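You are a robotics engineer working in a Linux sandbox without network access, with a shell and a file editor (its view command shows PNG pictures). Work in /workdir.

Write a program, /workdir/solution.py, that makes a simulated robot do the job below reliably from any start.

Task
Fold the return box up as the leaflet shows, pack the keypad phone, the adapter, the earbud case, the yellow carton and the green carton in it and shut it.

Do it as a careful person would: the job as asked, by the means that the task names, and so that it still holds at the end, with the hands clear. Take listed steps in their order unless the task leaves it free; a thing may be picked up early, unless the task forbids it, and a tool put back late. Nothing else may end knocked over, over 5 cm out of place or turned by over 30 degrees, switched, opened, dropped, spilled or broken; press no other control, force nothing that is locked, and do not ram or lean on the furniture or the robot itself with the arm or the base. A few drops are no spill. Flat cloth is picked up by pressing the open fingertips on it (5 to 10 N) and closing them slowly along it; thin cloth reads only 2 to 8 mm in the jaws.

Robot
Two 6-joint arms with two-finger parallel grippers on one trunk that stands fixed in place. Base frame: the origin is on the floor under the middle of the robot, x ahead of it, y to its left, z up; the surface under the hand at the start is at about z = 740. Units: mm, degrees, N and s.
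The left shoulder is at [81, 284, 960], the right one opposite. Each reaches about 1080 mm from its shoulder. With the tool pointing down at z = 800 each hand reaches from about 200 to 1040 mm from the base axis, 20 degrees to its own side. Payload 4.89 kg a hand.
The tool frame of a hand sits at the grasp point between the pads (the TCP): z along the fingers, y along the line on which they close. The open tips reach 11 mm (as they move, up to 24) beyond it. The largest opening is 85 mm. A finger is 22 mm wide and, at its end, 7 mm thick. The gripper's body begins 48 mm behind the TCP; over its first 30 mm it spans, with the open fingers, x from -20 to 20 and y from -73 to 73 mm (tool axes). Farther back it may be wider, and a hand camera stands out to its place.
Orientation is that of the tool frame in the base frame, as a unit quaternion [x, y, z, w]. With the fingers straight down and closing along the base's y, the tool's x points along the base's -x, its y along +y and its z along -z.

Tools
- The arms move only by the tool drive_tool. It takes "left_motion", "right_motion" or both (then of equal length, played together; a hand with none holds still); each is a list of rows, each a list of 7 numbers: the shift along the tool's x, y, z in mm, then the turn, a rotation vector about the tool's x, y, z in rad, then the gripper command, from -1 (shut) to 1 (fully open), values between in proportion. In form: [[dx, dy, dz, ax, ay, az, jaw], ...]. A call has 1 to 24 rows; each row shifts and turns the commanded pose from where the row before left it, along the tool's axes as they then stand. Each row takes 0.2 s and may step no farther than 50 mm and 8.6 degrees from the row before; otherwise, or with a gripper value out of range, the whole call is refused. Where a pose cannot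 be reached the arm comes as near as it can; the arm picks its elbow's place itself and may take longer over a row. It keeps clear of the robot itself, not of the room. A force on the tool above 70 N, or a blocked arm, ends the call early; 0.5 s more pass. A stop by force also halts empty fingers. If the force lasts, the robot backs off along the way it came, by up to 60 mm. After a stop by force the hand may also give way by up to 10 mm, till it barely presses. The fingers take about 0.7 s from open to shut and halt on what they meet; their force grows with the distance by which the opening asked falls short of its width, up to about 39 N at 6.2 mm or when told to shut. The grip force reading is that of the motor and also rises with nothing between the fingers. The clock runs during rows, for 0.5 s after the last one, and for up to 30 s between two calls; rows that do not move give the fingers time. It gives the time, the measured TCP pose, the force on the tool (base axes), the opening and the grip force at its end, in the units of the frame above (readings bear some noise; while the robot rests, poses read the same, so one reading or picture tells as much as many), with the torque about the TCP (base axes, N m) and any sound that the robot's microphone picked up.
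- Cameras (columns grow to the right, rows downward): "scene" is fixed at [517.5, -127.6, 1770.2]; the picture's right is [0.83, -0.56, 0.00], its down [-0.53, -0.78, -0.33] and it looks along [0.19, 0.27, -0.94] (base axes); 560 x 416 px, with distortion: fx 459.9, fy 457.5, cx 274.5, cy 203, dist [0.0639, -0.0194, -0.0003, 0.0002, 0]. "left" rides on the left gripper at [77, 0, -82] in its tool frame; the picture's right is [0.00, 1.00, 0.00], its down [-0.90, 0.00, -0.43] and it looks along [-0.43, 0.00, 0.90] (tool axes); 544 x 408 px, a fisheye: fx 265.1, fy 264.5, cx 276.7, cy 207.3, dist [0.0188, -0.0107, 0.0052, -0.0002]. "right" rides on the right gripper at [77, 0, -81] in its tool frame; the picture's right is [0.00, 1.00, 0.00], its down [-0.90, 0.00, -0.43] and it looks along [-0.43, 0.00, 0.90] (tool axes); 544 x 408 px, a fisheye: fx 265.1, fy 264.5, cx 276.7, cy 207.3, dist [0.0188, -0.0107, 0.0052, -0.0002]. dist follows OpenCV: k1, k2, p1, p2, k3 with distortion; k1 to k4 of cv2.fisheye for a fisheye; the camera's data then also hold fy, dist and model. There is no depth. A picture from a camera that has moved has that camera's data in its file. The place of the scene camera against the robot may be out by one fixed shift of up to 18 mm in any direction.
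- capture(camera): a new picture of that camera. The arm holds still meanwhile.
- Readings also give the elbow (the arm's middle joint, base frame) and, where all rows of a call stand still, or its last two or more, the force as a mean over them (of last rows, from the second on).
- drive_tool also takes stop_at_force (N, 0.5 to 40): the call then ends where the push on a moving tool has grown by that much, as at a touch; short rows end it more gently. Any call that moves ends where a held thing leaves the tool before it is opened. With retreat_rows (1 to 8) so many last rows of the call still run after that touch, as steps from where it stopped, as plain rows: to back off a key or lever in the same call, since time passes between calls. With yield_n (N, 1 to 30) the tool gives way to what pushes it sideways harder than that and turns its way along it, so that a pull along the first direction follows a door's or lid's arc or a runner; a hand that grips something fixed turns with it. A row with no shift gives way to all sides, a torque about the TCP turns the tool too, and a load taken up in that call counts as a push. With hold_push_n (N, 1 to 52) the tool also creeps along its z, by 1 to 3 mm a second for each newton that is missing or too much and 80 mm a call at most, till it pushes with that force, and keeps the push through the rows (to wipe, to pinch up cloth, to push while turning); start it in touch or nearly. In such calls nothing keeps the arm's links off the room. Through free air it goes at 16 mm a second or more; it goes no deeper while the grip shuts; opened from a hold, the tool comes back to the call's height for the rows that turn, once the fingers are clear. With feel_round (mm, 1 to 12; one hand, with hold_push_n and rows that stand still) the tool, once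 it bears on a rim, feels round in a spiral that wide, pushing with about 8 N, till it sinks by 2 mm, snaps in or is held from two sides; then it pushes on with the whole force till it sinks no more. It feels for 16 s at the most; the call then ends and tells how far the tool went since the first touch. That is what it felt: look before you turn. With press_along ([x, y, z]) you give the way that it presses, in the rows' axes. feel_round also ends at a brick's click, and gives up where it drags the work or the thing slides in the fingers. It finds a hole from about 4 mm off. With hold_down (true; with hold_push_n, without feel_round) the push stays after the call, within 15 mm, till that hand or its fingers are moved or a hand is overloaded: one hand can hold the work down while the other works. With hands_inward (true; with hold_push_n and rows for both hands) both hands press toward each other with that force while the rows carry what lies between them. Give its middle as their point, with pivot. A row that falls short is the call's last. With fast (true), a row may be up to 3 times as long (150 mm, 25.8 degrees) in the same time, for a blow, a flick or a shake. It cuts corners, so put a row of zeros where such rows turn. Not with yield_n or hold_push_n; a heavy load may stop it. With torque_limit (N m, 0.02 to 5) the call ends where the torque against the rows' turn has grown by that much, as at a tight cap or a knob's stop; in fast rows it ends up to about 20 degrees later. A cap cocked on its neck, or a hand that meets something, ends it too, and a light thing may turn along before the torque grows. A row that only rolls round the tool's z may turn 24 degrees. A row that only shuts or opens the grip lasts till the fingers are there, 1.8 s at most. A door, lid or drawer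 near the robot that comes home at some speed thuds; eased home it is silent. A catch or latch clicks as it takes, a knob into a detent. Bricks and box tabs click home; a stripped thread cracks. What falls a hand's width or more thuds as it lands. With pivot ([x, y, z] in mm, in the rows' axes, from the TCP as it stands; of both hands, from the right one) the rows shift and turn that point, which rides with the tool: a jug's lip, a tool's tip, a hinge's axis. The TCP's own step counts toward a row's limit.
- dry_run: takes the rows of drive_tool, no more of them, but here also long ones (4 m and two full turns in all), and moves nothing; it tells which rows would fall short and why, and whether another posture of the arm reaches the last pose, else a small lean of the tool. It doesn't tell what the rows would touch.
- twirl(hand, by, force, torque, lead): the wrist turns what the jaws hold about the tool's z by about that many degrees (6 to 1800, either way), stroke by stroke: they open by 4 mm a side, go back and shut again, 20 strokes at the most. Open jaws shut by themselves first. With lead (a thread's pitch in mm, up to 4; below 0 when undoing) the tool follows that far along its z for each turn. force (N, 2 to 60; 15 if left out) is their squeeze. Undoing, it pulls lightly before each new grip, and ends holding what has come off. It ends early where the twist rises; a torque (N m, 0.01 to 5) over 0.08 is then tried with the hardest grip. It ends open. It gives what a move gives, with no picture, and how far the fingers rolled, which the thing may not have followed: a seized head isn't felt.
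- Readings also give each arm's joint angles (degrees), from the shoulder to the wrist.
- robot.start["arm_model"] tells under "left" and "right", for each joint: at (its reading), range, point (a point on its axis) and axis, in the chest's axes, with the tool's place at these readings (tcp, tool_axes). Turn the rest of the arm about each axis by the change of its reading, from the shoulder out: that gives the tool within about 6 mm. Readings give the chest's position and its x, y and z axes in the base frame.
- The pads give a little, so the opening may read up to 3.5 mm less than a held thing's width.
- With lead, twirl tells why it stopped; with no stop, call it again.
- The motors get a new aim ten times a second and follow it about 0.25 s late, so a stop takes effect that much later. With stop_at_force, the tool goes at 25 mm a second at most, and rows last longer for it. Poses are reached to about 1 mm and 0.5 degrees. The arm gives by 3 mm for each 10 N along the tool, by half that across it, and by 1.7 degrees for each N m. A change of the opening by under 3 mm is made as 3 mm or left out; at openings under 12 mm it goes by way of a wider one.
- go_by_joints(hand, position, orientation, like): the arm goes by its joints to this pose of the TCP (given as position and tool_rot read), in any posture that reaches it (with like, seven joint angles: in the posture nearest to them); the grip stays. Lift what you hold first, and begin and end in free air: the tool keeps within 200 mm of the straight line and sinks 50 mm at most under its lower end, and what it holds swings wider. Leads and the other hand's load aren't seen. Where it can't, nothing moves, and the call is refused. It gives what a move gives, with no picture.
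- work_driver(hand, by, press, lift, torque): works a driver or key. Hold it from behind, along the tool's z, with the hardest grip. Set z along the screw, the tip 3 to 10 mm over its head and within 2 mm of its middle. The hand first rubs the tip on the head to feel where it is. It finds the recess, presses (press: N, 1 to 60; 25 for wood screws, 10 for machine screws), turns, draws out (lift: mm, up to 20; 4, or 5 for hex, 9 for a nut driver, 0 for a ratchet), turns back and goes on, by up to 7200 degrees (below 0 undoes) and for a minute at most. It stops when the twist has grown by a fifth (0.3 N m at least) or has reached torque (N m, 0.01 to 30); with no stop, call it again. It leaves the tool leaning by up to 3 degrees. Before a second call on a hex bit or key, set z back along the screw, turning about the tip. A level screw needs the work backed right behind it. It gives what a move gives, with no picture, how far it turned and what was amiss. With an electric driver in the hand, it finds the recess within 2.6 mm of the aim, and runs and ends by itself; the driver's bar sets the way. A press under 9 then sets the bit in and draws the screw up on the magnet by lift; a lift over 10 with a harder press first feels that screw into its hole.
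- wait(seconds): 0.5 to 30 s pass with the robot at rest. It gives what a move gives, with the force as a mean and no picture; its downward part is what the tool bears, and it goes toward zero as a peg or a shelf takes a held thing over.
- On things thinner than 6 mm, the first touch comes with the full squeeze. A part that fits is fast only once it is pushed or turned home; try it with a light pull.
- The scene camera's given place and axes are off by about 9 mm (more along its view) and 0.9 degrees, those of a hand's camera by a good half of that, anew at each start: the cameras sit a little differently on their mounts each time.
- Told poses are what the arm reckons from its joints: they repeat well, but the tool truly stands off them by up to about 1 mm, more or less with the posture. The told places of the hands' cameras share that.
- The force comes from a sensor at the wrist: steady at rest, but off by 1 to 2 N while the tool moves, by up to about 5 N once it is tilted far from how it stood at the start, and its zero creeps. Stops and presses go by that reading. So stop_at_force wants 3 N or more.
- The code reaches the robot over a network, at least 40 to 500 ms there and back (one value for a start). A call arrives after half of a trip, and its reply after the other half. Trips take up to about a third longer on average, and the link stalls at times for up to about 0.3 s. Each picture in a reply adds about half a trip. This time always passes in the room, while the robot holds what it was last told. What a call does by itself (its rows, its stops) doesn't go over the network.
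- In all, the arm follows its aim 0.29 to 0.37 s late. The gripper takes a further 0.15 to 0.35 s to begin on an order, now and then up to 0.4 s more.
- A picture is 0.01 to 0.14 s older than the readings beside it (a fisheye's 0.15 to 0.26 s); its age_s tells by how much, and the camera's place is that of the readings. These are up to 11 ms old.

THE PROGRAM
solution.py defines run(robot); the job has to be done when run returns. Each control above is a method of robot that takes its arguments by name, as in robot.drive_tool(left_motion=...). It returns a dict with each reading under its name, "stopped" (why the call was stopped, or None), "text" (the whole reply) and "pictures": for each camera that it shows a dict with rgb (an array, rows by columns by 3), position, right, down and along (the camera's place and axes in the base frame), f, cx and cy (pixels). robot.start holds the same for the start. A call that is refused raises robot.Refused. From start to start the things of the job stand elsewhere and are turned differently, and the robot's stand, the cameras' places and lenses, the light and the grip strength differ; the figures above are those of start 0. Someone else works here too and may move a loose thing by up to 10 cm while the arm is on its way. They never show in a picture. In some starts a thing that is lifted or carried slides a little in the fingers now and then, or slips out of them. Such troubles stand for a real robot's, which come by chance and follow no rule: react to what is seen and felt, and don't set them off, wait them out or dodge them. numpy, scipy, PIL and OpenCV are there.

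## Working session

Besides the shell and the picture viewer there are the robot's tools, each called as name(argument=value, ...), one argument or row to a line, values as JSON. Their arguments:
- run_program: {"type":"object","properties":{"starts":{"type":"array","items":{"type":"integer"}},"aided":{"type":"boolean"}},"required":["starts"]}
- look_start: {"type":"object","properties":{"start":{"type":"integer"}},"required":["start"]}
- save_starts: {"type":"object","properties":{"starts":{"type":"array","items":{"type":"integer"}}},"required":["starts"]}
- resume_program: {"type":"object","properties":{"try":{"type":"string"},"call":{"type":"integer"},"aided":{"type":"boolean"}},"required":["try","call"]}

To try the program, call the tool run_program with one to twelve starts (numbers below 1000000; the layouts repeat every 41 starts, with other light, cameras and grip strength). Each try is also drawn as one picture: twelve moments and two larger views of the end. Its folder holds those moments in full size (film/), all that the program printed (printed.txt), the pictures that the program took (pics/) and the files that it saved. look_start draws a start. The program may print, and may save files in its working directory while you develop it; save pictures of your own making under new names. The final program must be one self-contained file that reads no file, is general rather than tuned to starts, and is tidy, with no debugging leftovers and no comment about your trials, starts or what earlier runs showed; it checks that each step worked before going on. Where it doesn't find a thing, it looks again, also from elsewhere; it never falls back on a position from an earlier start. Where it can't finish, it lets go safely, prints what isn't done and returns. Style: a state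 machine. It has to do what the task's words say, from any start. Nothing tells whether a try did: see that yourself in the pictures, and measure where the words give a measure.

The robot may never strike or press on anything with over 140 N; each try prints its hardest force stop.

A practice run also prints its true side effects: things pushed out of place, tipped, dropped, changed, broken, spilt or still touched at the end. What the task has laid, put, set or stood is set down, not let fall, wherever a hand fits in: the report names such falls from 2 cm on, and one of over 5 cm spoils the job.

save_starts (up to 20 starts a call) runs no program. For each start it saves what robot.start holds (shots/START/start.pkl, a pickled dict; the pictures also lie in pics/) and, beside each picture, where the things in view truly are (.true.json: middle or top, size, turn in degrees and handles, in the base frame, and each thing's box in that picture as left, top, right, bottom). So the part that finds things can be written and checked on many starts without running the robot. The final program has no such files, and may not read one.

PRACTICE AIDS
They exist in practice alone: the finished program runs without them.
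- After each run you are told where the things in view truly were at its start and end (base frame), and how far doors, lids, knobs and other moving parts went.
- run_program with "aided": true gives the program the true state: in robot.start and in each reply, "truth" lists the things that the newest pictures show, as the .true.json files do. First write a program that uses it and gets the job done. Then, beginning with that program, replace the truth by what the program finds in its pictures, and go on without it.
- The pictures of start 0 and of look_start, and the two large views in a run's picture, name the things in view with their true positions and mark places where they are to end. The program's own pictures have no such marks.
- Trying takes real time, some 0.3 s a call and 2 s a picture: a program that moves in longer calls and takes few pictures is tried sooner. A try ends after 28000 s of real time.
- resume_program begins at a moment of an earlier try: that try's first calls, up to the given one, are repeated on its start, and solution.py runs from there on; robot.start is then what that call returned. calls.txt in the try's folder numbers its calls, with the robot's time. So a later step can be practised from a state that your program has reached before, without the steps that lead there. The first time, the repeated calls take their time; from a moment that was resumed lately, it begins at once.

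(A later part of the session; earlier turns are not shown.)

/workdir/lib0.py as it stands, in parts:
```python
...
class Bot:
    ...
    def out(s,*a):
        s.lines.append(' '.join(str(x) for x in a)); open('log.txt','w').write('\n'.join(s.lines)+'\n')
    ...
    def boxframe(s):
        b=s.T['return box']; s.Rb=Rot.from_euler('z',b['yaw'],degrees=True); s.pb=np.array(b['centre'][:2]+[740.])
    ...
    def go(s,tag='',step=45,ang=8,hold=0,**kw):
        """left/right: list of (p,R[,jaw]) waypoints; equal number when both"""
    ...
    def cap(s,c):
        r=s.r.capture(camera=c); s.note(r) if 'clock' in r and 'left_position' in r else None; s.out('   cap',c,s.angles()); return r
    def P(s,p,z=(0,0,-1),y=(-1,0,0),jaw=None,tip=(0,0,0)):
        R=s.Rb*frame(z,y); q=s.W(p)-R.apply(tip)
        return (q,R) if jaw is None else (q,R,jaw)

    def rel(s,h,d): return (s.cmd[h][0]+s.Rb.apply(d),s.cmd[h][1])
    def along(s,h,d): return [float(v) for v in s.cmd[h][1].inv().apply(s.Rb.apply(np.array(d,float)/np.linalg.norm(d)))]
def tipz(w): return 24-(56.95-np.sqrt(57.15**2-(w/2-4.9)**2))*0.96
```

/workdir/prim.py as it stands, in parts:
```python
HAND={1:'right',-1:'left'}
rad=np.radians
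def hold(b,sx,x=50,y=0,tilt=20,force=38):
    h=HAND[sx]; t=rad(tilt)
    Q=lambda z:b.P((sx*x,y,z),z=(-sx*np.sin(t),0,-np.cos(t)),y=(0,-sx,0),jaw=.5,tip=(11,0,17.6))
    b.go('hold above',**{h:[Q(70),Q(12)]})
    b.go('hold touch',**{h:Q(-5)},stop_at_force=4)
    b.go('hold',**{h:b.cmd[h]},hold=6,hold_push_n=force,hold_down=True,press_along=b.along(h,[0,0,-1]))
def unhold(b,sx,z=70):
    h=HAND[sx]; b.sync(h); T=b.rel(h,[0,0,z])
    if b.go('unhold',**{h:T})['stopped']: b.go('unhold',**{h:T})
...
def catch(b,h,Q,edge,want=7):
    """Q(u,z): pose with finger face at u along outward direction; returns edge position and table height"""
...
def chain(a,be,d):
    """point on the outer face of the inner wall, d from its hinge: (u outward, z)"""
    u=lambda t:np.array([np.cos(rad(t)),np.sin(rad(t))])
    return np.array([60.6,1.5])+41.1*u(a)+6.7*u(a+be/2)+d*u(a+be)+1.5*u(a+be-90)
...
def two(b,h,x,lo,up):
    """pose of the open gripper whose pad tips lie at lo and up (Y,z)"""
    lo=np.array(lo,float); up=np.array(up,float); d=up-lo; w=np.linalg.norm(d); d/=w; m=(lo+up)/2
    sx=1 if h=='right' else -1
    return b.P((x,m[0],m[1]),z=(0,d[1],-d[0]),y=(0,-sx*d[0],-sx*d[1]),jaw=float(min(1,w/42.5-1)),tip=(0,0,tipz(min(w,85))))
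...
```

```bash
cd /workdir && cat mont.py vis0.py last.sh tab.py && python3 tab.py | head -60 && ls runs | tail -5
```

```text
import cv2,numpy as np,sys,glob,os
# mont.py [rundir|last] pattern... ; montage of pics
a=sys.argv[1:]
d=a[0] if a and a[0].startswith('runs') else sorted(glob.glob('runs/*'))[-1]
a=[x for x in a if not x.startswith('runs')]
sc=1.0; cols=3
for x in list(a):
    if x.startswith('x'): sc=float(x[1:]); a.remove(x)
    elif x.startswith('c') and x[1:].isdigit(): cols=int(x[1:]); a.remove(x)
fs=[]
for p in (a or ['*']):
    if p=='film': fs+=sorted(glob.glob(d+'/film/*.png'))
    else: fs+=[f for f in sorted(glob.glob(f'{d}/pics/{p}*.png')) if p!='*' or '/000_' not in f]
ims=[]
for f in fs:
    im=cv2.imread(f)
    if 'left' in f or 'right' in f: im=cv2.rotate(im,cv2.ROTATE_180)
    im=cv2.resize(im,(int(544*sc),int(408*sc)),interpolation=cv2.INTER_CUBIC if sc>1 else cv2.INTER_AREA)
    cv2.putText(im,os.path.basename(f)[:-4],(5,18),0,.6,(0,255,255),2); ims.append(im)
while len(ims)%cols: ims.append(np.zeros_like(ims[0]))
cv2.imwrite('v/a.png',np.vstack([np.hstack(ims[i:i+cols]) for i in range(0,len(ims),cols)]))
print(d,len(fs))
import numpy as np,cv2,json
def load(path):
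    c=json.load(open(path+'.json')); c={k:(np.array(v) if isinstance(v,list) else v) for k,v in c.items()}
    c['rgb']=cv2.imread(path+'.png')[:,:,::-1].copy(); return c
def project(c,P):
    d=np.asarray(P,float)-c['position']; x=d@c['right']; y=d@c['down']; z=d@c['along']; k=c['dist']
    if c['model']=='fisheye':
        r=np.hypot(x,y)+1e-9; t=np.arctan2(r,z); s=t*(1+k[0]*t**2+k[1]*t**4+k[2]*t**6+k[3]*t**8)/r; u,v=x*s,y*s
    else:
        x=x/z;y=y/z;r2=x*x+y*y;s=1+k[0]*r2+k[1]*r2**2+k[4]*r2**3
        u=x*s+2*k[2]*x*y+k[3]*(r2+2*x*x); v=y*s+k[2]*(r2+2*y*y)+2*k[3]*x*y
    return np.stack([c['f']*u+c['cx'],c['fy']*v+c['cy']],-1)
def ortho(c,pb,yaw,xr,yr,res,z):
    X,Y=np.meshgrid(np.arange(xr[0],xr[1],res),np.arange(yr[1],yr[0],-res)); a=np.radians(yaw)
    P=np.stack([pb[0]+X*np.cos(a)-Y*np.sin(a),pb[1]+X*np.sin(a)+Y*np.cos(a),0*X+z],-1)
    uv=project(c,P).astype(np.float32)
    return cv2.remap(c['rgb'],uv[...,0],uv[...,1],cv2.INTER_CUBIC)
for d in $(ls -d /workdir/runs/* | tail -${1:-1}); do echo $d; cat $(find $d -name log.txt) | cut -c1-260; done
import json,glob,os
for s in sorted(int(x) for x in os.listdir('shots')):
    T={}
    for c in ['scene','left','right']:
        for t in json.load(open(f'shots/{s}/pics/000_{c}.true.json'))['things']: T[t['name']]=t
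    b=T.get('return box')
    line=f"{s:3d} box {b['centre'][:2]} {b['size']} y{b['yaw']:.0f} in {T['return box inside']['size'] if 'return box inside' in T else None}"
    for n in ['keypad phone','adapter','earbud case','yellow carton','green carton']:
        t=T.get(n)
        line+=f" | {n[:3]} "+(f"{t['centre'][0]:.0f},{t['centre'][1]:.0f} {[int(v) for v in t['size']]} {t['yaw']:.0f}" if t else 'None')
    print(line)
    names=set(T)
    globals().setdefault('al',set()).update(names)
print(al)
  0 box [745.0, 21.0] [243.0, 121.0, 3.0] y-62 in [216.0, 84.0] | key 725,-237 [44, 98, 17] -172 | ada 917,323 [36, 44, 18] 62 | ear 616,369 [48, 42, 18] 32 | yel 919,-208 [38, 72, 18] -59 | gre 785,379 [38, 56, 17] 162
  1 box [659.0, 43.0] [243.0, 121.0, 3.0] y-107 in [216.0, 84.0] | key 522,-156 [44, 98, 17] -74 | ada 542,260 [36, 44, 18] -68 | ear 837,329 [48, 42, 18] 68 | yel 620,-266 [38, 72, 18] 130 | gre 734,341 [38, 56, 17] -135
  2 box [736.0, -80.0] [243.0, 121.0, 3.0] y-20 in [216.0, 84.0] | key 739,-345 [44, 98, 17] 64 | ada 868,232 [36, 44, 18] -111 | ear 793,313 [48, 42, 18] -61 | yel 628,-329 [38, 72, 18] 40 | gre 598,134 [38, 56, 17] 171
  3 box [774.0, -126.0] [243.0, 121.0, 3.0] y-104 in [216.0, 84.0] | key 771,-413 [44, 98, 17] -79 | ada 882,188 [36, 44, 18] -85 | ear 889,78 [48, 42, 18] -6 | yel 830,-327 [38, 72, 18] 122 | gre 675,118 [38, 56, 17] 93
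  4 box [764.0, -95.0] [243.0, 121.0, 3.0] y-85 in [216.0, 84.0] | key 660,-375 [44, 98, 17] 151 | ada 695,120 [36, 44, 18] 75 | ear 812,150 [48, 42, 18] -17 | yel 755,-335 [38, 72, 18] -6 | gre 632,240 [38, 56, 17] 63
  5 box [723.0, -88.0] [243.0, 121.0, 3.0] y73 in [216.0, 84.0] | key 717,-400 [44, 98, 17] 104 | ada 849,154 [36, 44, 18] -2 | ear 697,159 [48, 42, 18] -93 | yel 919,-292 [38, 72, 18] 19 | gre 721,300 [38, 56, 17] -57
  6 box [783.0, 149.0] [243.0, 121.0, 3.0] y-84 in [216.0, 84.0] | key 746,-213 [44, 98, 17] -74 | ada 735,386 [36, 44, 18] -86 | ear 773,451 [48, 42, 18] 12 | yel 865,-69 [38, 72, 18] 96 | gre 970,429 [38, 56, 17] 98
  7 box [773.0, -42.0] [243.0, 121.0, 3.0] y-74 in [216.0, 84.0] | key 733,-299 [44, 98, 17] 73 | ada 961,221 [36, 44, 18] 138 | ear 799,191 [48, 42, 18] -176 | yel 884,-337 [38, 72, 18] 141 | gre 689,193 [38, 56, 17] 3
  8 box [705.0, -15.0] [243.0, 121.0, 3.0] y-71 in [216.0, 84.0] | key 683,-309 [44, 98, 17] -44 | ada 909,221 [36, 44, 18] -46 | ear 617,336 [48, 42, 18] 88 | yel 860,-316 [38, 72, 18] 160 | gre 616,202 [38, 56, 17] 29
  9 box [671.0, -67.0] [243.0, 121.0, 3.0] y-99 in [216.0, 84.0] | key 684,-403 [44, 98, 17] 79 | ada 820,164 [36, 44, 18] -14 | ear 723,275 [48, 42, 18] 167 | yel 864,-295 [38, 72, 18] 124 | gre 671,192 [38, 56, 17] 178
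 10 box [720.0, -64.0] [243.0, 121.0, 3.0] y-86 in [216.0, 84.0] | key 848,-267 [44, 98, 17] -93 | ada 609,235 [36, 44, 18] -12 | ear 844,224 [48, 42, 18] 100 | yel 755,-379 [38, 72, 18] -81 | gre 739,164 [38, 56, 17] 172
 11 box [683.0, -86.0] [243.0, 121.0, 3.0] y-65 in [216.0, 84.0] | key 636,-387 [44, 98, 17] 126 | ada 661,255 [36, 44, 18] -20 | ear 800,185 [48, 42, 18] 140 | yel 813,-301 [38, 72, 18] 47 | gre 573,218 [38, 56, 17] -151
 12 box [696.0, 146.0] [243.0, 121.0, 3.0] y154 in [216.0, 84.0] | key 694,-218 [44, 98, 17] -92 | ada 789,344 [36, 44, 18] -168 | ear 854,448 [48, 42, 18] 166 | yel 800,-149 [38, 72, 18] -127 | gre 676,423 [38, 56, 17] -140
 13 box [639.0, -25.0] [243.0, 121.0, 3.0] y120 in [216.0, 84.0] | key 560,-276 [44, 98, 17] -67 | ada 798,176 [36, 44, 18] -131 | ear 716,250 [48, 42, 18] 1 | yel 726,-275 [38, 72, 18] -172 | gre 549,192 [38, 56, 17] 76
 14 box [745.0, -4.0] [243.0, 121.0, 3.0] y-98 in [216.0, 84.0] | key 723,-313 [44, 98, 17] 39 | ada 896,256 [36, 44, 18] -175 | ear 735,213 [48, 42, 18] -113 | yel 895,-261 [38, 72, 18] -76 | gre 769,293 [38, 56, 17] 9
 15 box [696.0, 56.0] [243.0, 121.0, 3.0] y-74 in [216.0, 84.0] | key 668,-305 [44, 98, 17] -121 | ada 904,285 [36, 44, 18] -103 | ear 670,286 [48, 42, 18] -166 | yel 777,-214 [38, 72, 18] 95 | gre 558,266 [38, 56, 17] -27
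 16 box [647.0, 49.0] [243.0, 121.0, 3.0] y-108 in [216.0, 84.0] | key 649,-337 [44, 98, 17] -35 | ada 600,339 [36, 44, 18] 30 | ear 756,258 [48, 42, 18] 74 | yel 771,-311 [38, 72, 18] 175 | gre 884,242 [38, 56, 17] -168
 17 box [794.0, -7.0] [243.0, 121.0, 3.0] y-102 in [216.0, 84.0] | key 748,-390 [44, 98, 17] -46 | ada 747,331 [36, 44, 18] 13 | ear 940,326 [48, 42, 18] -56 | yel 944,-270 [38, 72, 18] 98 | gre 951,241 [38, 56, 17] 127
 18 box [673.0, -69.0] [243.0, 121.0, 3.0] y-88 in [216.0, 84.0] | key 614,-418 [44, 98, 17] -58 | ada 773,284 [36, 44, 18] -43 | ear 602,280 [48, 42, 18] 141 | yel 870,-286 [38, 72, 18] 102 | gre 762,149 [38, 56, 17] -16
 19 box [783.0, -90.0] [243.0, 121.0, 3.0] y-88 in [216.0, 84.0] | key 716,-331 [44, 98, 17] -85 | ada 1046,118 [36, 44, 18] -92 | ear 854,160 [48, 42, 18] -159 | yel 843,-455 [38, 72, 18] -117 | gre 683,147 [38, 56, 17] -122
 20 box [781.0, 6.0] [243.0, 121.0, 3.0] y-101 in [216.0, 84.0] | key 895,-391 [44, 98, 17] 143 | ada 836,337 [36, 44, 18] 28 | ear 683,224 [48, 42, 18] -31 | yel 797,-224 [38, 72, 18] -100 | gre 805,241 [38, 56, 17] 74
 21 box [745.0, 44.0] [243.0, 121.0, 3.0] y-89 in [216.0, 84.0] | key 623,-291 [44, 98, 17] 102 | ada 846,409 [36, 44, 18] 136 | ear 931,258 [48, 42, 18] -31 | yel 855,-261 [38, 72, 18] -113 | gre 836,336 [38, 56, 17] 110
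 22 box [745.0, 30.0] [243.0, 121.0, 3.0] y-95 in [216.0, 84.0] | key 725,-177 [44, 98, 17] -107 | ada 986,198 [36, 44, 18] -57 | ear 654,332 [48, 42, 18] -2 | yel 874,-213 [38, 72, 18] 141 | gre 896,379 [38, 56, 17] -178
 23 box [821.0, 37.0] [243.0, 121.0, 3.0] y106 in [216.0, 84.0] | key 808,-225 [44, 98, 17] -76 | ada 930,263 [36, 44, 18] 68 | ear 899,343 [48, 42, 18] 87 | yel 1048,-183 [38, 72, 18] 115 | gre 764,257 [38, 56, 17] 155
 24 box [735.0, -86.0] [243.0, 121.0, 3.0] y-92 in [216.0, 84.0] | key 679,-348 [44, 98, 17] -15 | ada 861,275 [36, 44, 18] 108 | ear 818,170 [48, 42, 18] 11 | yel 923,-312 [38, 72, 18] 141 | gre 740,172 [38, 56, 17] 116
 25 box [699.0, -106.0] [243.0, 121.0, 3.0] y-89 in [216.0, 84.0] | key 655,-340 [44, 98, 17] 11 | ada 683,204 [36, 44, 18] -124 | ear 803,105 [48, 42, 18] -95 | yel 751,-357 [38, 72, 18] -42 | gre 583,124 [38, 56, 17] 105
 26 box [670.0, -79.0] [243.0, 121.0, 3.0] y-100 in [216.0, 84.0] | key 761,-450 [44, 98, 17] 73 | ada 764,141 [36, 44, 18] 142 | ear 726,282 [48, 42, 18] 93 | yel 747,-310 [38, 72, 18] -114 | gre 672,162 [38, 56, 17] 14
 27 box [715.0, 14.0] [243.0, 121.0, 3.0] y-102 in [216.0, 84.0] | key 783,-318 [44, 98, 17] -174 | ada 763,258 [36, 44, 18] -26 | ear 848,231 [48, 42, 18] 57 | yel 613,-241 [38, 72, 18] -76 | gre 658,243 [38, 56, 17] -123
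 28 box [778.0, -39.0] [243.0, 121.0, 3.0] y-69 in [216.0, 84.0] | key 702,-238 [44, 98, 17] 84 | ada 680,351 [36, 44, 18] 10 | ear 799,277 [48, 42, 18] 180 | yel 949,-215 [38, 72, 18] 66 | gre 670,199 [38, 56, 17] 42
 29 box [745.0, -2.0] [243.0, 121.0, 3.0] y-76 in [216.0, 84.0] | key 701,-256 [44, 98, 17] -75 | ada 810,357 [36, 44, 18] -115 | ear 684,352 [48, 42, 18] 144 | yel 826,-258 [38, 72, 18] 150 | gre 764,253 [38, 56, 17] -171
 30 box [620.0, -64.0] [243.0, 121.0, 3.0] y-104 in [216.0, 84.0] | key 695,-329 [44, 98, 17] -70 | ada 687,151 [36, 44, 18] -57 | ear 677,225 [48, 42, 18] -26 | yel 631,-439 [38, 72, 18] 86 | gre 799,112 [38, 56, 17] -153
 31 box [691.0, -33.0] [243.0, 121.0, 3.0] y-124 in [216.0, 84.0] | key 597,-419 [44, 98, 17] -166 | ada 672,264 [36, 44, 18] -150 | ear 600,210 [48, 42, 18] 93 | yel 878,-357 [38, 72, 18] -120 | gre 818,251 [38, 56, 17] -37
 32 box [775.0, -87.0] [243.0, 121.0, 3.0] y-87 in [216.0, 84.0] | key 681,-302 [44, 98, 17] 166 | ada 834,284 [36, 44, 18] 14 | ear 773,188 [48, 42, 18] -149 | yel 988,-294 [38, 72, 18] 43 | gre 999,141 [38, 56, 17] 115
 33 box [685.0, -81.0] [243.0, 121.0, 3.0] y-86 in [216.0, 84.0] | key 921,-329 [44, 98, 17] -31 | ada 651,170 [36, 44, 18] -18 | ear 825,241 [48, 42, 18] 134 | yel 736,-453 [38, 72, 18] -21 | gre 564,123 [38, 56, 17] -155
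 34 box [667.0, 36.0] [243.0, 121.0, 3.0] y-86 in [216.0, 84.0] | key 707,-299 [44, 98, 17] 10 | ada 627,268 [36, 44, 18] 88 | ear 672,398 [48, 42, 18] -33 | yel 739,-195 [38, 72, 18] -111 | gre 576,391 [38, 56, 17] 38
 35 box [663.0, 103.0] [243.0, 121.0, 3.0] y-76 in [216.0, 84.0] | key 635,-146 [44, 98, 17] 155 | ada 676,460 [36, 44, 18] -62 | ear 575,442 [48, 42, 18] 100 | yel 761,-184 [38, 72, 18] -147 | gre 841,393 [38, 56, 17] 130
 36 box [612.0, -6.0] [243.0, 121.0, 3.0] y-104 in [216.0, 84.0] | key 741,-369 [44, 98, 17] -168 | ada 715,203 [36, 44, 18] 155 | ear 660,283 [48, 42, 18] -35 | yel 573,-272 [38, 72, 18] 64 | gre 843,310 [38, 56, 17] 125
 37 box [619.0, -16.0] [243.0, 121.0, 3.0] y-82 in [216.0, 84.0] | key 669,-247 [44, 98, 17] -68 | ada 668,267 [36, 44, 18] -11 | ear 811,307 [48, 42, 18] 78 | yel 802,-221 [38, 72, 18] 118 | gre 549,191 [38, 56, 17] 15
 38 box [650.0, -139.0] [243.0, 121.0, 3.0] y-74 in [216.0, 84.0] | key 651,-415 [44, 98, 17] -82 | ada 555,224 [36, 44, 18] 52 | ear 657,227 [48, 42, 18] -74 | yel 834,-313 [38, 72, 18] -49 | gre 855,168 [38, 56, 17] 153
 39 box [777.0, 63.0] [243.0, 121.0, 3.0] y-75 in [216.0, 84.0] | key 707,-143 [44, 98, 17] -141 | ada 758,480 [36, 44, 18] 71 | ear 764,336 [48, 42, 18] 82 | yel 895,-228 [38, 72, 18] 43 | gre 862,363 [38, 56, 17] -114
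 40 box [757.0, -116.0] [243.0, 121.0, 3.0] y-74 in [216.0, 84.0] | key 808,-441 [44, 98, 17] 104 | ada 958,135 [36, 44, 18] 130 | ear 866,135 [48, 42, 18] -50 | yel 914,-326 [38, 72, 18] -10 | gre 713,146 [38, 56, 17] -163
 41 box [745.0, 21.0] [243.0, 121.0, 3.0] y-62 in [216.0, 84.0] | key 725,-237 [44, 98, 17] -172 | ada 917,323 [36, 44, 18] 62 | ear 616,369 [48, 42, 18] 32 | yel 919,-208 [38, 72, 18] -59 | gre 785,379 [38, 56, 17] 162
 42 box [659.0, 43.0] [243.0, 121.0, 3.0] y-107 in [216.0, 84.0] | key 522,-156 [44, 98, 17] -74 | ada 542,260 [36, 44, 18] -68 | ear 837,329 [48, 42, 18] 68 | yel 620,-266 [38, 72, 18] 130 | gre 734,341 [38, 56, 17] -135
 43 box [736.0, -80.0] [243.0, 121.0, 3.0] y-20 in [216.0, 84.0] | key 739,-345 [44, 98, 17] 64 | ada 868,233 [36, 44, 18] -111 | ear 793,313 [48, 42, 18] -61 | yel 628,-328 [38, 72, 18] 40 | gre 598,134 [38, 56, 17] 171
 46 box [723.0, -88.0] [243.0, 121.0, 3.0] y73 in [216.0, 84.0] | key 717,-400 [44, 98, 17] 104 | ada 849,154 [36, 44, 18] -2 | ear 697,159 [48, 42, 18] -93 | yel 919,-292 [38, 72, 18] 19 | gre 721,300 [38, 56, 17] -57
 82 box [745.0, 21.0] [243.0, 121.0, 3.0] y-62 in [216.0, 84.0] | key 725,-237 [44, 98, 17] -172 | ada 917,323 [36, 44, 18] 62 | ear 616,369 [48, 42, 18] 32 | yel 919,-208 [38, 72, 18] -59 | gre 785,379 [38, 56, 17] 162
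 83 box [659.0, 43.0] [243.0, 121.0, 3.0] y-107 in [216.0, 84.0] | key 522,-156 [44, 98, 17] -74 | ada 542,260 [36, 44, 18] -68 | ear 837,329 [48, 42, 18] 68 | yel 620,-266 [38, 72, 18] 130 | gre 734,341 [38, 56, 17] -135
{'return box inside', 'return box right lid wing', 'return box right side', 'return box back wall', 'return box left back ear', 'return box left lid wing', 'earbud case', 'return box right front ear', 'return box lid flap', 'return box inner wall', 'return box', 'keypad phone', 'return box front wall', 'adapter', 'return box wall top', 'yellow carton', 'green carton', 'return box left front ear', 'return box left side', 'return box lid', 'return box right back ear'}
010_start21
010_start24
011_start21
012_start21
013_start21
```

```bash
cd /workdir && ls pics v shots/21 shots/21/pics; ./last.sh 1 | tail -40; cat geo.py | head -60
```

```text
pics:

shots/21:
pics
start.pkl

shots/21/pics:
000_left.json
000_left.png
000_left.true.json
000_right.json
000_right.png
000_right.true.json
000_scene.json
000_scene.png
000_scene.true.json

v:
a.png
m0.png
m12.png
m18.png
m6.png
s0.png
import json,glob,os,numpy as np,collections
acc=collections.defaultdict(list)
for s in sorted(int(x) for x in os.listdir('shots')):
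    T={}
    for c in ['scene','left','right']:
        for t in json.load(open(f'shots/{s}/pics/000_{c}.true.json'))['things']: T[t['name']]=t
    b=T['return box']; a=np.radians(b['yaw']); R=np.array([[np.cos(a),-np.sin(a),0],[np.sin(a),np.cos(a),0],[0,0,1]])
    c=np.array(b['centre']); c[2]=740
    for n,t in T.items():
        if n.startswith('return box ') :
            for k in ['centre','pivot','top']:
                if k in t: acc[n,k].append(R.T@(np.array(t[k])-c))
            if 'handles' in t: acc[n,'handle'].append(R.T@(np.array(t['handles'][0])-c))
            if 'axis' in t: acc[n,'axis'].append(R.T@np.array(t['axis']))
            if 'shut_open' in t: acc[n,'so'].append(t['shut_open']+[t['now']])
    if s in (0,1):
        for c in ['scene','left','right']:
            d=json.load(open(f'shots/{s}/pics/000_{c}.true.json')); print({k:v for k,v in d.items() if k!='things'})
for k in sorted(acc): print(k,np.round(np.mean(acc[k],0),1),np.round(np.std(acc[k],0),1),len(acc[k]))bash: ./last.sh: Permission denied
```

View /workdir/start0/pics/000_scene.png

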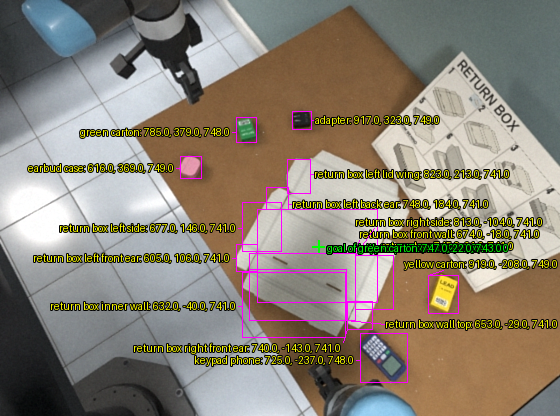

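```bash
cd /workdir && chmod +x last.sh && cat > e1.py <<'EOF'
def front_side(b,sx=1,d=21,want=9):
    h=HAND[sx]
    Q=lambda x,u,z:b.P((sx*x,-u-7,z),y=(0,-sx,0),tip=(-11,0,24),jaw=-1)
    u0=chain(0,0,d)[0]
    e,z0,c=catch(b,h,lambda x,z:Q(x,u0,z),116.4,want)
    b.out('edge',e,z0,c)
    def arc(a,be):
        p=chain(a,be,d); return Q(c,p[0],z0+p[1]-.5)
    for seg in (((1,1),(3,2),(5,3),(7,5),(10,7),(13,9)),((16,12),(20,14),(25,16),(30,18)),((37,20),(45,22),(52,24),(60,26)),((70,28),(80,30),(90,33))):
        b.go(f'arc{seg[-1]}',**{h:[arc(*a) for a in seg]})
    b.cap('scene')
    b.go('rel',**{h:[arc(*a) for a in ((80,28),(70,24),(60,20),(50,16))]})
    b.go('out',**{h:b.rel(h,[sx*10,0,0])})
def run(robot):
    import os
    b=Bot(robot); b.boxframe(); P=b.P; b.out(os.getcwd())
    b.cap('scene')
    hold(b,-1,x=55,y=0,tilt=22)
    front_side(b); b.cap('scene')
EOF
cat lib0.py prim.py e1.py > solution.py
```

```text
(no output)
```

resume_program(
  try="runs/010_start21",
  call=42,
  aided=true,
)

```text
start 21: the program ran to its end; ended at 111 s after 15 calls; force stops 0; side effects: return box is still touched; picture: runs/014_start21/film.png
truly, at the start (base frame, mm): return box middle [745.0, 44.0, 741.0], turned -89.0 degrees; keypad phone middle [623.0, -291.0, 748.0], turned 102.0 degrees; return box inside top [747.0, 44.0, 743.0], turned -89.0 degrees; adapter middle [846.0, 409.0, 749.0], turned 136.0 degrees; earbud case middle [931.0, 258.0, 749.0], turned -31.0 degrees; yellow carton middle [855.0, -261.0, 749.0], turned -113.0 degrees; green carton middle [836.0, 336.0, 748.0], turned 110.0 degrees; return box right front ear middle [666.0, -99.0, 741.0], turned to 0.0 degrees (shut 90.0, open 0.0); return box right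 side middle [748.0, -98.0, 741.0], turned to 0.0 degrees (shut 90.0, open 0.0); return box right back ear middle [829.0, -96.0, 741.0], turned to 0.0 degrees (shut 90.0, open 0.0); return box inner wall middle [617.0, 42.0, 741.0], turned to -0.0 degrees (shut 90.0, open 0.0); return box wall top middle [640.0, 42.0, 741.0], turned to -0.0 degrees (shut 90.0, open 0.0); return box front wall middle [664.0, 43.0, 741.0], turned to -0.0 degrees (shut 90.0, open 0.0)
truly, at the end (base frame, mm): return box middle [747.0, 45.0, 741.0], turned -89.0 degrees; keypad phone middle [623.0, -291.0, 748.0], turned 102.0 degrees; return box inside top [749.0, 46.0, 743.0], turned -89.0 degrees; adapter middle [846.0, 409.0, 749.0], turned 136.0 degrees; earbud case middle [931.0, 258.0, 749.0], turned -31.0 degrees; yellow carton middle [855.0, -261.0, 749.0], turned -113.0 degrees; green carton middle [836.0, 336.0, 748.0], turned 110.0 degrees; return box right front ear middle [687.0, -61.0, 770.0], turned to 80.1 degrees (shut 90.0, open 0.0); return box left side middle [744.0, 174.0, 761.0], turned to 69.2 degrees (shut 90.0, open 0.0); return box left front ear middle [683.0, 149.0, 770.0], turned to 79.2 degrees (shut 90.0, open 0.0); return box left back ear middle [807.0, 154.0, 769.0], turned to 78.7 degrees (shut 90.0, open 0.0); return box front wall middle [669.0, 44.0, 753.0], turned to 35.2 degrees (shut 90.0, open 0.0); return box back wall middle [828.0, 47.0, 741.0], turned to 0.1 degrees (shut 90.0, open 0.0); return box wall top middle [650.0, 44.0, 767.0], turned to 0.5 degrees (shut 90.0, open 0.0); return box right side middle [749.0, -83.0, 761.0], turned to 68.9 degrees (shut 90.0, open 0.0); return box inner wall middle [631.0, 43.0, 781.0], turned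 to 0.9 degrees (shut 90.0, open 0.0)
truly, parts that move: return box right front ear turns from 90 (shut) to 0 (open) degrees: 0 at the start, 0 to 80.5 on the way, 80.1 at the end; return box right side turns from 90 (shut) to 0 (open) degrees: 0 at the start, 0 to 69.3 on the way, 68.9 at the end; return box right back ear turns from 90 (shut) to 0 (open) degrees: 0 at the start, 0 to 81.9 on the way, 81.9 at the end; return box inner wall turns from 90 (shut) to 0 (open) degrees: -0 at the start, -0 to 5.4 on the way, 0.9 at the end; return box wall top turns from 90 (shut) to 0 (open) degrees: -0 at the start, -0 to 7 on the way, 0.5 at the end; return box front wall turns from 90 (shut) to 0 (open) degrees: -0 at the start, -0 to 55 on the way, 35.2 at the end; return box left side turns from 90 (shut) to 0 (open) degrees: 70.1 at the start, 69.2 to 70.1 on the way, 69.2 at the end; return box left back ear turns from 90 (shut) to 0 (open) degrees: 78.8 at the start, 78.7 to 78.8 on the way, 78.7 at the end
```

```bash
cd /workdir && ./last.sh 1
```

```text
/workdir/runs/014_start21
/workdir/runs/014_start21
   cap scene LBE=79 LFE=79 LS=70 RBE=82 RFE=80 RS=69 b0,0,-89
[89.6] hold above l:[-52.0 -0.8 33.1] F[-0.3 1.3 -1.0] w64 LBE=79 LFE=79 LS=70 RBE=82 RFE=80 RS=69 b0,0,-89 
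[91.2] hold touch l:[-52.0 -0.7 23.5] F[-0.6 0.8 0.6] w64 LBE=79 LFE=79 LS=70 RBE=82 RFE=80 RS=69 b0,0,-89 stopped in row
[94.2] hold l:[-51.5 0.6 21.8] F[0.2 -4.7 38.8] w68 LBE=79 LFE=79 LS=70 RBE=82 RFE=80 RS=69 b0,0,-89 
[97.2] above r:[134.3 -137.3 29.9] F[-0.1 -0.2 0.4] w0 LBE=79 LFE=79 LS=70 RFE=80 RS=69 b0,0,-89 
[98.7] touch r:[134.6 -136.3 24.3] F[-0.1 0.7 1.9] w0 LBE=79 LFE=79 LS=70 RFE=80 RS=69 b0,0,-89 stopped in row
[100.6] in r:[127.9 -137.1 24.1] F[12.9 -0.3 2.6] w0 LBE=79 LFE=79 LS=70 RFE=80 RS=69 b0,0,-89 
edge 116.92757029113189 0.2999999999999545 112.76666666666668
[102.8] arc(13, 9) r:[127.6 -135.1 40.1] F[11.6 -1.6 0.1] w0 FW=10 IW=2 LBE=79 LFE=79 LS=70 RFE=80 RS=69 WT=3 b0,0,-89 
[104.5] arc(30, 18) r:[127.1 -125.8 61.8] F[9.8 -4.0 0.2] w0 FW=25 IW=4 LBE=79 LFE=79 LS=70 RFE=80 RS=69 WT=6 b0,0,-89 
[106.2] arc(60, 26) r:[127.2 -95.0 88.1] F[10.4 -6.1 3.3] w0 FW=55 IW=5 LBE=79 LFE=79 LS=70 RFE=80 RS=69 WT=7 b0,1,-89 
[107.7] arc(90, 33) r:[123.6 -56.3 90.5] F[-0.1 -0.1 -0.2] w0 FW=35 LBE=79 LFE=80 LS=69 RBE=82 RFE=80 RS=69 b0,1,-89 
   cap scene FW=35 LBE=79 LFE=80 LS=69 RBE=82 RFE=80 RS=69 b0,1,-89
[109.8] rel r:[124.1 -108.0 80.6] F[-0.2 0.0 0.0] w0 FW=35 LBE=79 LFE=79 LS=69 RFE=80 RS=69 b0,1,-89 
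[111.0] out r:[133.9 -108.0 80.8] F[-0.5 -0.1 0.3] w0 FW=35 LBE=79 LFE=79 LS=69 RFE=80 RS=69 b0,1,-89 
   cap scene FW=35 LBE=79 LFE=79 LS=69 RFE=80 RS=69 b0,1,-89
```

```bash
cd /workdir && cat >> prim.py <<'EOF'
def hold1(b,sx,x=55,y=10,tilt=20,force=38,cam=-1):
    """closed fingers, closing along X, leaning to own side"""
    h=HAND[sx]; t=rad(tilt)
    Q=lambda z:b.P((sx*x,y,z),z=(-sx*np.sin(t),0,-np.cos(t)),y=(cam,0,0),jaw=-1,tip=(0,7*sx*cam,24))
    b.go('hold above',**{h:[Q(70),Q(10)]})
    b.go('hold touch',**{h:Q(-8)},stop_at_force=4)
    b.go('hold',**{h:b.cmd[h]},hold=6,hold_push_n=force,hold_down=True,press_along=b.along(h,[0,0,-1]))
def front_side(b,sx=1,d=21,want=9):
    h=HAND[sx]
    Q=lambda x,u,z:b.P((sx*x,-u-7,z),y=(0,-sx,0),tip=(-11,0,24),jaw=-1)
    u0=chain(0,0,d)[0]
    e,z0,c=catch(b,h,lambda x,z:Q(x,u0,z),116.4,want)
    b.out('edge',e,z0,c)
    def arc(a):
        p=chain(a,np.interp(a,[0,10,25,55],[0,5,10,12]),d); return Q(c,p[0],z0+p[1]-.5)
    b.go('arc',**{h:[arc(a) for a in (1,3,5,8,12,16,20,25,30,37,45,52,60,68,76)]})
    b.go('arc',**{h:[arc(a) for a in (82,88)]})
    b.go('rel',**{h:[arc(a) for a in (80,70,60,50)]+[Q(130,120,60)]})
def roll(b,x=25,sx=1):
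    h=HAND[sx]; T=lambda lo,up:two(b,h,x*sx,lo,up)
    e=np.array([1,1])/2**.5
    def face(a,be,w,d=26):
        p=chain(a,be,d); up=np.array([-p[0],p[1]])-e*np.interp(a+be,[125,145],[7,0])
        return T(up-w*e,up)
    b.go('pre',**{h:[T((-165,70),(-155,80)),face(20,0,14)]})
    b.go('push',**{h:[face(*a) for a in ((40,0,14),(55,5,18),(70,10,24),(85,15,30),(90,30,36))]})
    b.go('push',**{h:[face(*a) for a in ((90,45,40),(90,60,42))]})
    b.go('push',**{h:[face(*a) for a in ((90,75,43),(90,90,43))]})
    b.cap('scene'); b.cap(h)
    for be in (110,130,150,165,180):
        p=chain(90,be,26)
        b.go(f'roll{be}',**{h:T((-62.5,np.interp(be,[90,180],[20,16])),(-p[0],p[1]))})
    b.cap('scene'); b.cap(h)
    b.go('pinch',**{h:b.cmd[h]+(-1,)})
    b.go('open',**{h:b.cmd[h]+(0,)})
    b.go('up',**{h:b.rel(h,[0,0,80])})
EOF
cat > e1.py <<'EOF'
def run(robot):
    b=Bot(robot); b.boxframe(); P=b.P
    b.cap('scene')
    hold1(b,-1)
    front_side(b)
    roll(b); b.cap('scene')
EOF
cat lib0.py prim.py e1.py > solution.py
```

```text
(no output)
```

resume_program(
  try="runs/010_start21",
  call=42,
  aided=true,
)

```text
start 21: the program ran to its end; ended at 133 s after 27 calls; force stops 0; side effects: return box is still touched; picture: runs/015_start21/film.png
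truly, at the start (base frame, mm): return box middle [745.0, 44.0, 741.0], turned -89.0 degrees; keypad phone middle [623.0, -291.0, 748.0], turned 102.0 degrees; return box inside top [747.0, 44.0, 743.0], turned -89.0 degrees; adapter middle [846.0, 409.0, 749.0], turned 136.0 degrees; earbud case middle [931.0, 258.0, 749.0], turned -31.0 degrees; yellow carton middle [855.0, -261.0, 749.0], turned -113.0 degrees; green carton middle [836.0, 336.0, 748.0], turned 110.0 degrees; return box right front ear middle [666.0, -99.0, 741.0], turned to 0.0 degrees (shut 90.0, open 0.0); return box right side middle [748.0, -98.0, 741.0], turned to 0.0 degrees (shut 90.0, open 0.0); return box right back ear middle [829.0, -96.0, 741.0], turned to 0.0 degrees (shut 90.0, open 0.0); return box inner wall middle [617.0, 42.0, 741.0], turned to -0.0 degrees (shut 90.0, open 0.0); return box wall top middle [640.0, 42.0, 741.0], turned to -0.0 degrees (shut 90.0, open 0.0); return box front wall middle [664.0, 43.0, 741.0], turned to -0.0 degrees (shut 90.0, open 0.0)
truly, at the end (base frame, mm): return box middle [753.0, 46.0, 741.0], turned -87.0 degrees; keypad phone middle [623.0, -291.0, 748.0], turned 102.0 degrees; return box inside top [754.0, 46.0, 743.0], turned -87.0 degrees; adapter middle [846.0, 409.0, 749.0], turned 136.0 degrees; earbud case middle [931.0, 258.0, 749.0], turned -31.0 degrees; yellow carton middle [855.0, -261.0, 749.0], turned -113.0 degrees; green carton middle [836.0, 336.0, 748.0], turned 110.0 degrees; return box inner wall middle [677.0, 42.0, 807.0], turned to 1.1 degrees (shut 90.0, open 0.0); return box left side middle [746.0, 179.0, 759.0], turned to 56.4 degrees (shut 90.0, open 0.0); return box left back ear middle [809.0, 163.0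, 771.0], turned to 78.6 degrees (shut 90.0, open 0.0); return box wall top middle [679.0, 42.0, 784.0], turned to 10.8 degrees (shut 90.0, open 0.0); return box left front ear middle [689.0, 154.0, 773.0], turned to 89.4 degrees (shut 90.0, open 0.0); return box back wall middle [834.0, 50.0, 742.0], turned to 0.6 degrees (shut 90.0, open 0.0); return box front wall middle [686.0, 43.0, 761.0], turned to 72.2 degrees (shut 90.0, open 0.0); return box right front ear middle [701.0, -68.0, 773.0], turned to 89.1 degrees (shut 90.0, open 0.0); return box lid middle [910.0, 54.0, 742.0], turned to -0.5 degrees (shut 90.0, open 0.0)
truly, parts that move: return box right front ear turns from 90 (shut) to 0 (open) degrees: 0 at the start, 0 to 156.1 on the way, 89.1 at the end; return box right side turns from 90 (shut) to 0 (open) degrees: 0 at the start, 0 to 69.3 on the way, 56.4 at the end; return box right back ear turns from 90 (shut) to 0 (open) degrees: 0 at the start, 0 to 81.9 on the way, 81.8 at the end; return box inner wall turns from 90 (shut) to 0 (open) degrees: -0 at the start, -6.7 to 11.9 on the way, 1.1 at the end; return box wall top turns from 90 (shut) to 0 (open) degrees: -0 at the start, -0 to 24.4 on the way, 10.8 at the end; return box front wall turns from 90 (shut) to 0 (open) degrees: -0 at the start, -0 to 126.5 on the way, 72.2 at the end; return box left side turns from 90 (shut) to 0 (open) degrees: 70.1 at the start, 34.8 to 70.1 on the way, 56.4 at the end; return box left back ear turns from 90 (shut) to 0 (open) degrees: 78.8 at the start, 78.6 to 78.8 on the way, 78.6 at the end
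```

```bash
cd /workdir && ./last.sh 1; python3 mont.py x0.9
```

```text
/workdir/runs/015_start21
   cap scene LBE=79 LFE=79 LS=70 RBE=82 RFE=80 RS=69 b0,0,-89
[91.4] hold above l:[-56.9 9.2 35.7] F[0.0 1.0 -1.0] w0 LBE=79 LFE=79 LS=70 RBE=82 RFE=80 RS=69 b0,0,-89 
[93.0] hold touch l:[-57.0 9.1 26.5] F[-0.3 0.9 0.7] w0 LBE=79 LFE=79 LS=70 RBE=82 RFE=80 RS=69 b0,0,-89 stopped in row
[95.4] hold l:[-57.1 9.1 25.3] F[-2.4 -10.6 38.3] w0 LBE=79 LFE=79 LS=70 RBE=82 RFE=80 RS=69 b0,0,-89 
[98.4] above r:[134.6 -136.6 30.2] F[-0.1 -0.2 0.0] w0 LBE=79 LFE=79 LS=70 RFE=80 RS=69 b0,1,-89 
[99.9] touch r:[134.9 -136.4 24.1] F[-1.2 -0.9 1.6] w0 LBE=79 LFE=79 LS=70 RFE=80 RS=69 b0,1,-89 stopped in row
[101.8] in r:[128.0 -137.1 24.1] F[13.7 -4.4 5.4] w0 LBE=79 LFE=79 LS=70 RFE=80 RS=69 b0,1,-89 
edge 117.02755506064753 0.10000000000002274 112.76666666666668
[105.8] arc r:[127.0 -82.1 93.3] F[11.9 -5.1 4.8] w0 FW=66 IW=5 LBE=79 LFE=79 LS=70 RBE=82 RFE=80 RS=69 WT=7 b0,1,-89 
[107.1] arc r:[127.0 -67.0 95.1] F[10.4 -3.8 5.2] w0 FW=77 IW=5 LBE=79 LFE=84 LS=69 RBE=82 RFE=84 RS=69 WT=7 b0,1,-89 
[109.0] rel r:[140.6 -127.5 83.5] F[-0.5 0.7 0.3] w0 FW=36 IW=1 LBE=79 LFE=79 LS=69 RFE=80 RS=69 WT=1 b0,2,-89 
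[111.6] pre r:[25.3 -157.1 32.0] F[-1.5 -1.3 1.8] w14 FW=36 IW=1 LBE=79 LFE=79 LS=69 RFE=80 WT=1 b0,2,-89 
[113.5] push r:[25.1 -80.9 71.3] F[-1.9 -4.1 4.0] w36 FW=95 IW=4 LBE=79 LFE=104 LS=69 RFE=104 RS=69 WT=6 b0,2,-89 
[114.8] push r:[25.0 -66.0 64.2] F[-1.3 -5.6 5.4] w42 FW=105 IW=8 LBE=79 LFE=142 LS=66 RBE=82 RFE=144 RS=67 WT=11 b0,2,-89 
[116.2] push r:[25.1 -59.5 55.3] F[-1.9 -1.6 15.4] w44 FW=108 IW=12 LBE=79 LFE=148 LS=64 RBE=82 RFE=149 RS=64 WT=24 b0,2,-89 
   cap scene FW=108 IW=12 LBE=79 LFE=148 LS=64 RBE=82 RFE=149 RS=64 WT=24 b0,2,-89
   cap right FW=108 IW=12 LBE=79 LFE=148 LS=64 RBE=82 RFE=149 RS=64 WT=24 b0,2,-89
[119.1] roll110 r:[25.1 -57.3 62.8] F[2.3 -6.5 28.1] w41 FW=110 IW=8 LBE=79 LFE=148 LS=60 RBE=82 RFE=148 RS=60 WT=24 b0,2,-89 
[121.3] roll130 r:[25.0 -54.3 68.1] F[2.9 -4.6 41.7] w35 FW=111 IW=6 LBE=79 LFE=148 LS=58 RBE=82 RFE=148 RS=58 WT=24 b0,2,-89 
[122.6] roll150 r:[23.4 -53.8 66.5] F[1.8 -6.9 41.7] w25 FW=115 IW=-2 LBE=79 LFE=156 LS=56 RBE=82 RFE=156 RS=56 WT=24 b0,2,-89 
[124.4] roll165 r:[23.8 -53.9 55.1] F[-2.4 0.0 26.6] w18 FW=126 IW=-7 LBE=79 LFE=151 LS=36 RBE=82 RFE=151 RS=36 WT=3 b0,2,-89 
[126.2] roll180 r:[24.3 -54.3 52.0] F[-0.8 2.3 21.2] w12 FW=126 IW=-5 LBE=79 LFE=148 LS=35 RBE=82 RFE=148 RS=35 WT=2 b0,2,-89 
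   cap scene FW=126 IW=-5 LBE=79 LFE=148 LS=35 RBE=82 RFE=148 RS=35 WT=2 b0,2,-89
   cap right FW=126 IW=-5 LBE=79 LFE=148 LS=35 RBE=82 RFE=148 RS=35 WT=2 b0,2,-89
[128.7] pinch r:[24.8 -59.0 41.8] F[-0.6 -4.4 5.5] w0 FW=119 LBE=79 LFE=140 LS=39 RBE=82 RFE=140 RS=39 WT=8 b0,2,-89 
[131.2] open r:[24.6 -63.9 40.5] F[2.2 -14.6 2.2] w41 FW=123 IW=-3 LBE=79 LFE=152 LS=40 RFE=152 RS=40 WT=6 b-1,7,-87 
[132.6] up r:[24.9 -58.1 119.0] F[-0.4 0.1 0.0] w42 FW=73 IW=1 LBE=79 LFE=90 LS=56 RFE=90 RS=56 WT=11 b-1,7,-87 
   cap scene FW=73 IW=1 LBE=79 LFE=90 LS=56 RFE=90 RS=56 WT=11 b-1,7,-87
runs/015_start21 6
```

View /workdir/v/a.png

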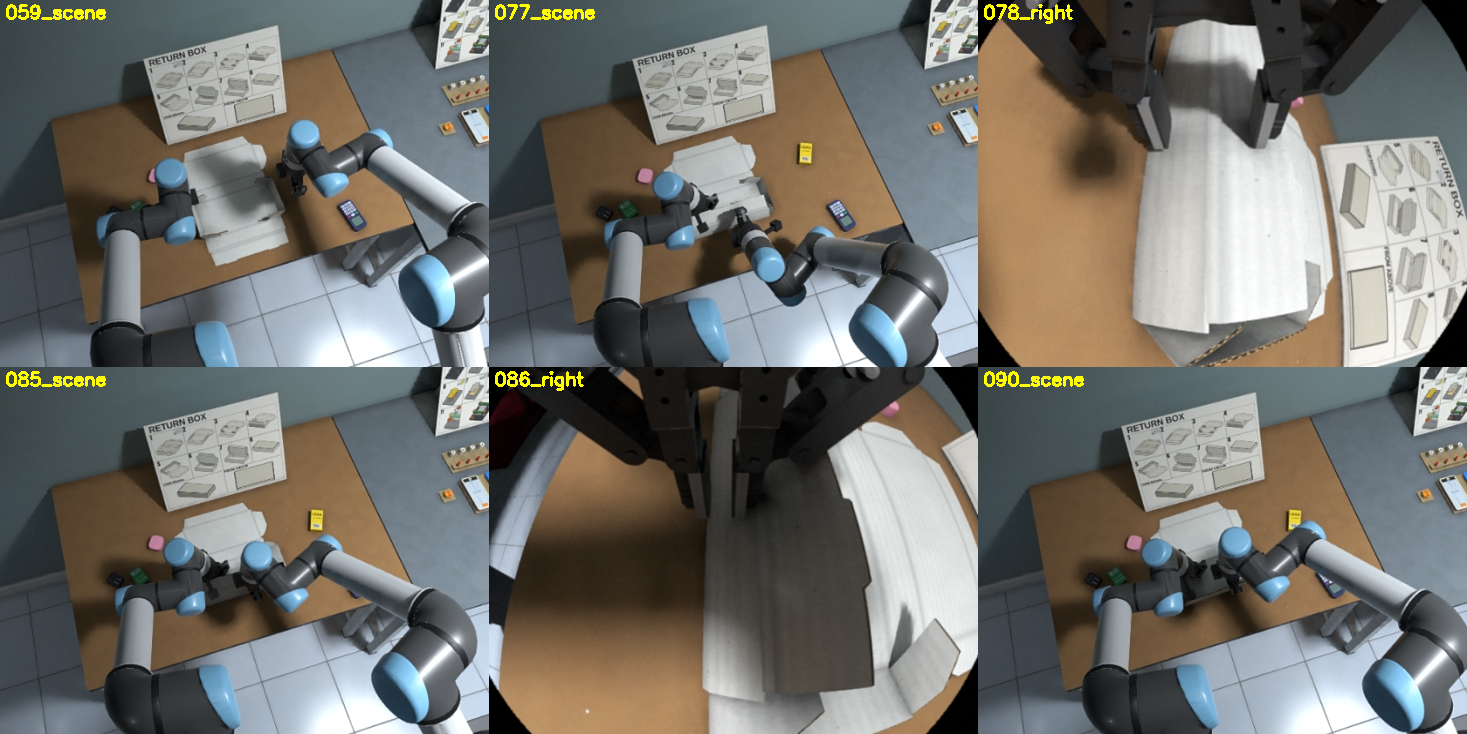

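```bash
cd /workdir && cat >> prim.py <<'EOF'
def brace(b,sx,y=10,force=38,xo=121.5,w=80,cam=1):
    """outer finger stands the side upright, inner finger presses the base"""
    h=HAND[sx]; j=w/42.5-1
    Q=lambda x,z:b.P((sx*(x-w/2),y,z),y=(cam,0,0),jaw=j,tip=(0,0,tipz(w)))
    b.go('brace above',**{h:[Q(143,70),Q(143,10)]})
    b.go('brace in',**{h:[Q(xo,10)]},step=8)
    b.go('brace touch',**{h:Q(xo,-8)},stop_at_force=4)
    b.go('brace',**{h:b.cmd[h]},hold=6,hold_push_n=force,hold_down=True,press_along=b.along(h,[0,0,-1]))
EOF
cat > e1.py <<'EOF'
def run(robot):
    b=Bot(robot); b.boxframe(); P=b.P
    b.cap('scene')
    hold1(b,1,x=65,force=15,tilt=25)
    brace(b,-1,cam=-1)
    unhold(b,1)
    front_side(b)
    roll(b,x=40); b.cap('scene')
EOF
cat lib0.py prim.py e1.py > solution.py
```

```text
(no output)
```

resume_program(
  try="runs/010_start21",
  call=42,
  aided=true,
)

```text
start 21: the program ran to its end; ended at 142 s after 32 calls; force stops 0; side effects: return box is still touched; return box left side is still touched; picture: runs/016_start21/film.png
truly, at the start (base frame, mm): return box middle [745.0, 44.0, 741.0], turned -89.0 degrees; keypad phone middle [623.0, -291.0, 748.0], turned 102.0 degrees; return box inside top [747.0, 44.0, 743.0], turned -89.0 degrees; adapter middle [846.0, 409.0, 749.0], turned 136.0 degrees; earbud case middle [931.0, 258.0, 749.0], turned -31.0 degrees; yellow carton middle [855.0, -261.0, 749.0], turned -113.0 degrees; green carton middle [836.0, 336.0, 748.0], turned 110.0 degrees; return box right front ear middle [666.0, -99.0, 741.0], turned to 0.0 degrees (shut 90.0, open 0.0); return box right side middle [748.0, -98.0, 741.0], turned to 0.0 degrees (shut 90.0, open 0.0); return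 box right back ear middle [829.0, -96.0, 741.0], turned to 0.0 degrees (shut 90.0, open 0.0); return box inner wall middle [617.0, 42.0, 741.0], turned to -0.0 degrees (shut 90.0, open 0.0); return box wall top middle [640.0, 42.0, 741.0], turned to -0.0 degrees (shut 90.0, open 0.0); return box front wall middle [664.0, 43.0, 741.0], turned to -0.0 degrees (shut 90.0, open 0.0)
truly, at the end (base frame, mm): return box middle [747.0, 46.0, 741.0], turned -89.0 degrees; keypad phone middle [623.0, -291.0, 748.0], turned 102.0 degrees; return box inside top [748.0, 46.0, 743.0], turned -89.0 degrees; adapter middle [846.0, 409.0, 749.0], turned 136.0 degrees; earbud case middle [931.0, 258.0, 749.0], turned -31.0 degrees; yellow carton middle [855.0, -261.0, 749.0], turned -113.0 degrees; green carton middle [836.0, 336.0, 748.0], turned 110.0 degrees; return box left side middle [745.0, 167.0, 762.0], turned to 89.8 degrees (shut 90.0, open 0.0); return box left back ear middle [807.0, 145.0, 762.0], turned to 78.7 degrees (shut 90.0, open 0.0); return box left front ear middle [687.0, 141.0, 762.0], turned to 86.9 degrees (shut 90.0, open 0.0); return box inner wall middle [667.0, 45.0, 800.0], turned to 1.2 degrees (shut 90.0, open 0.0); return box wall top middle [662.0, 44.0, 777.0], turned to 49.9 degrees (shut 90.0, open 0.0); return box back wall middle [828.0, 47.0, 741.0], turned to 0.1 degrees (shut 90.0, open 0.0); return box front wall middle [674.0, 45.0, 758.0], turned to 52.4 degrees (shut 90.0, open 0.0); return box right front ear middle [687.0, -58.0, 768.0], turned to 80.1 degrees (shut 90.0, open 0.0); return box right side middle [749.0, -82.0, 761.0], turned to 73.4 degrees (shut 90.0, open 0.0)
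truly, parts that move: return box right front ear turns from 90 (shut) to 0 (open) degrees: 0 at the start, 0 to 121.2 on the way, 80.1 at the end; return box right side turns from 90 (shut) to 0 (open) degrees: 0 at the start, 0 to 92 on the way, 73.4 at the end; return box right back ear turns from 90 (shut) to 0 (open) degrees: 0 at the start, 0 to 81.9 on the way, 81.8 at the end; return box inner wall turns from 90 (shut) to 0 (open) degrees: -0 at the start, -0 to 14.7 on the way, 1.2 at the end; return box wall top turns from 90 (shut) to 0 (open) degrees: -0 at the start, -0 to 85.6 on the way, 49.9 at the end; return box front wall turns from 90 (shut) to 0 (open) degrees: -0 at the start, -0 to 91.7 on the way, 52.4 at the end; return box left side turns from 90 (shut) to 0 (open) degrees: 70.1 at the start, 70.1 to 91 on the way, 89.8 at the end; return box left back ear turns from 90 (shut) to 0 (open) degrees: 78.8 at the start, 78.7 to 78.8 on the way, 78.7 at the end
```

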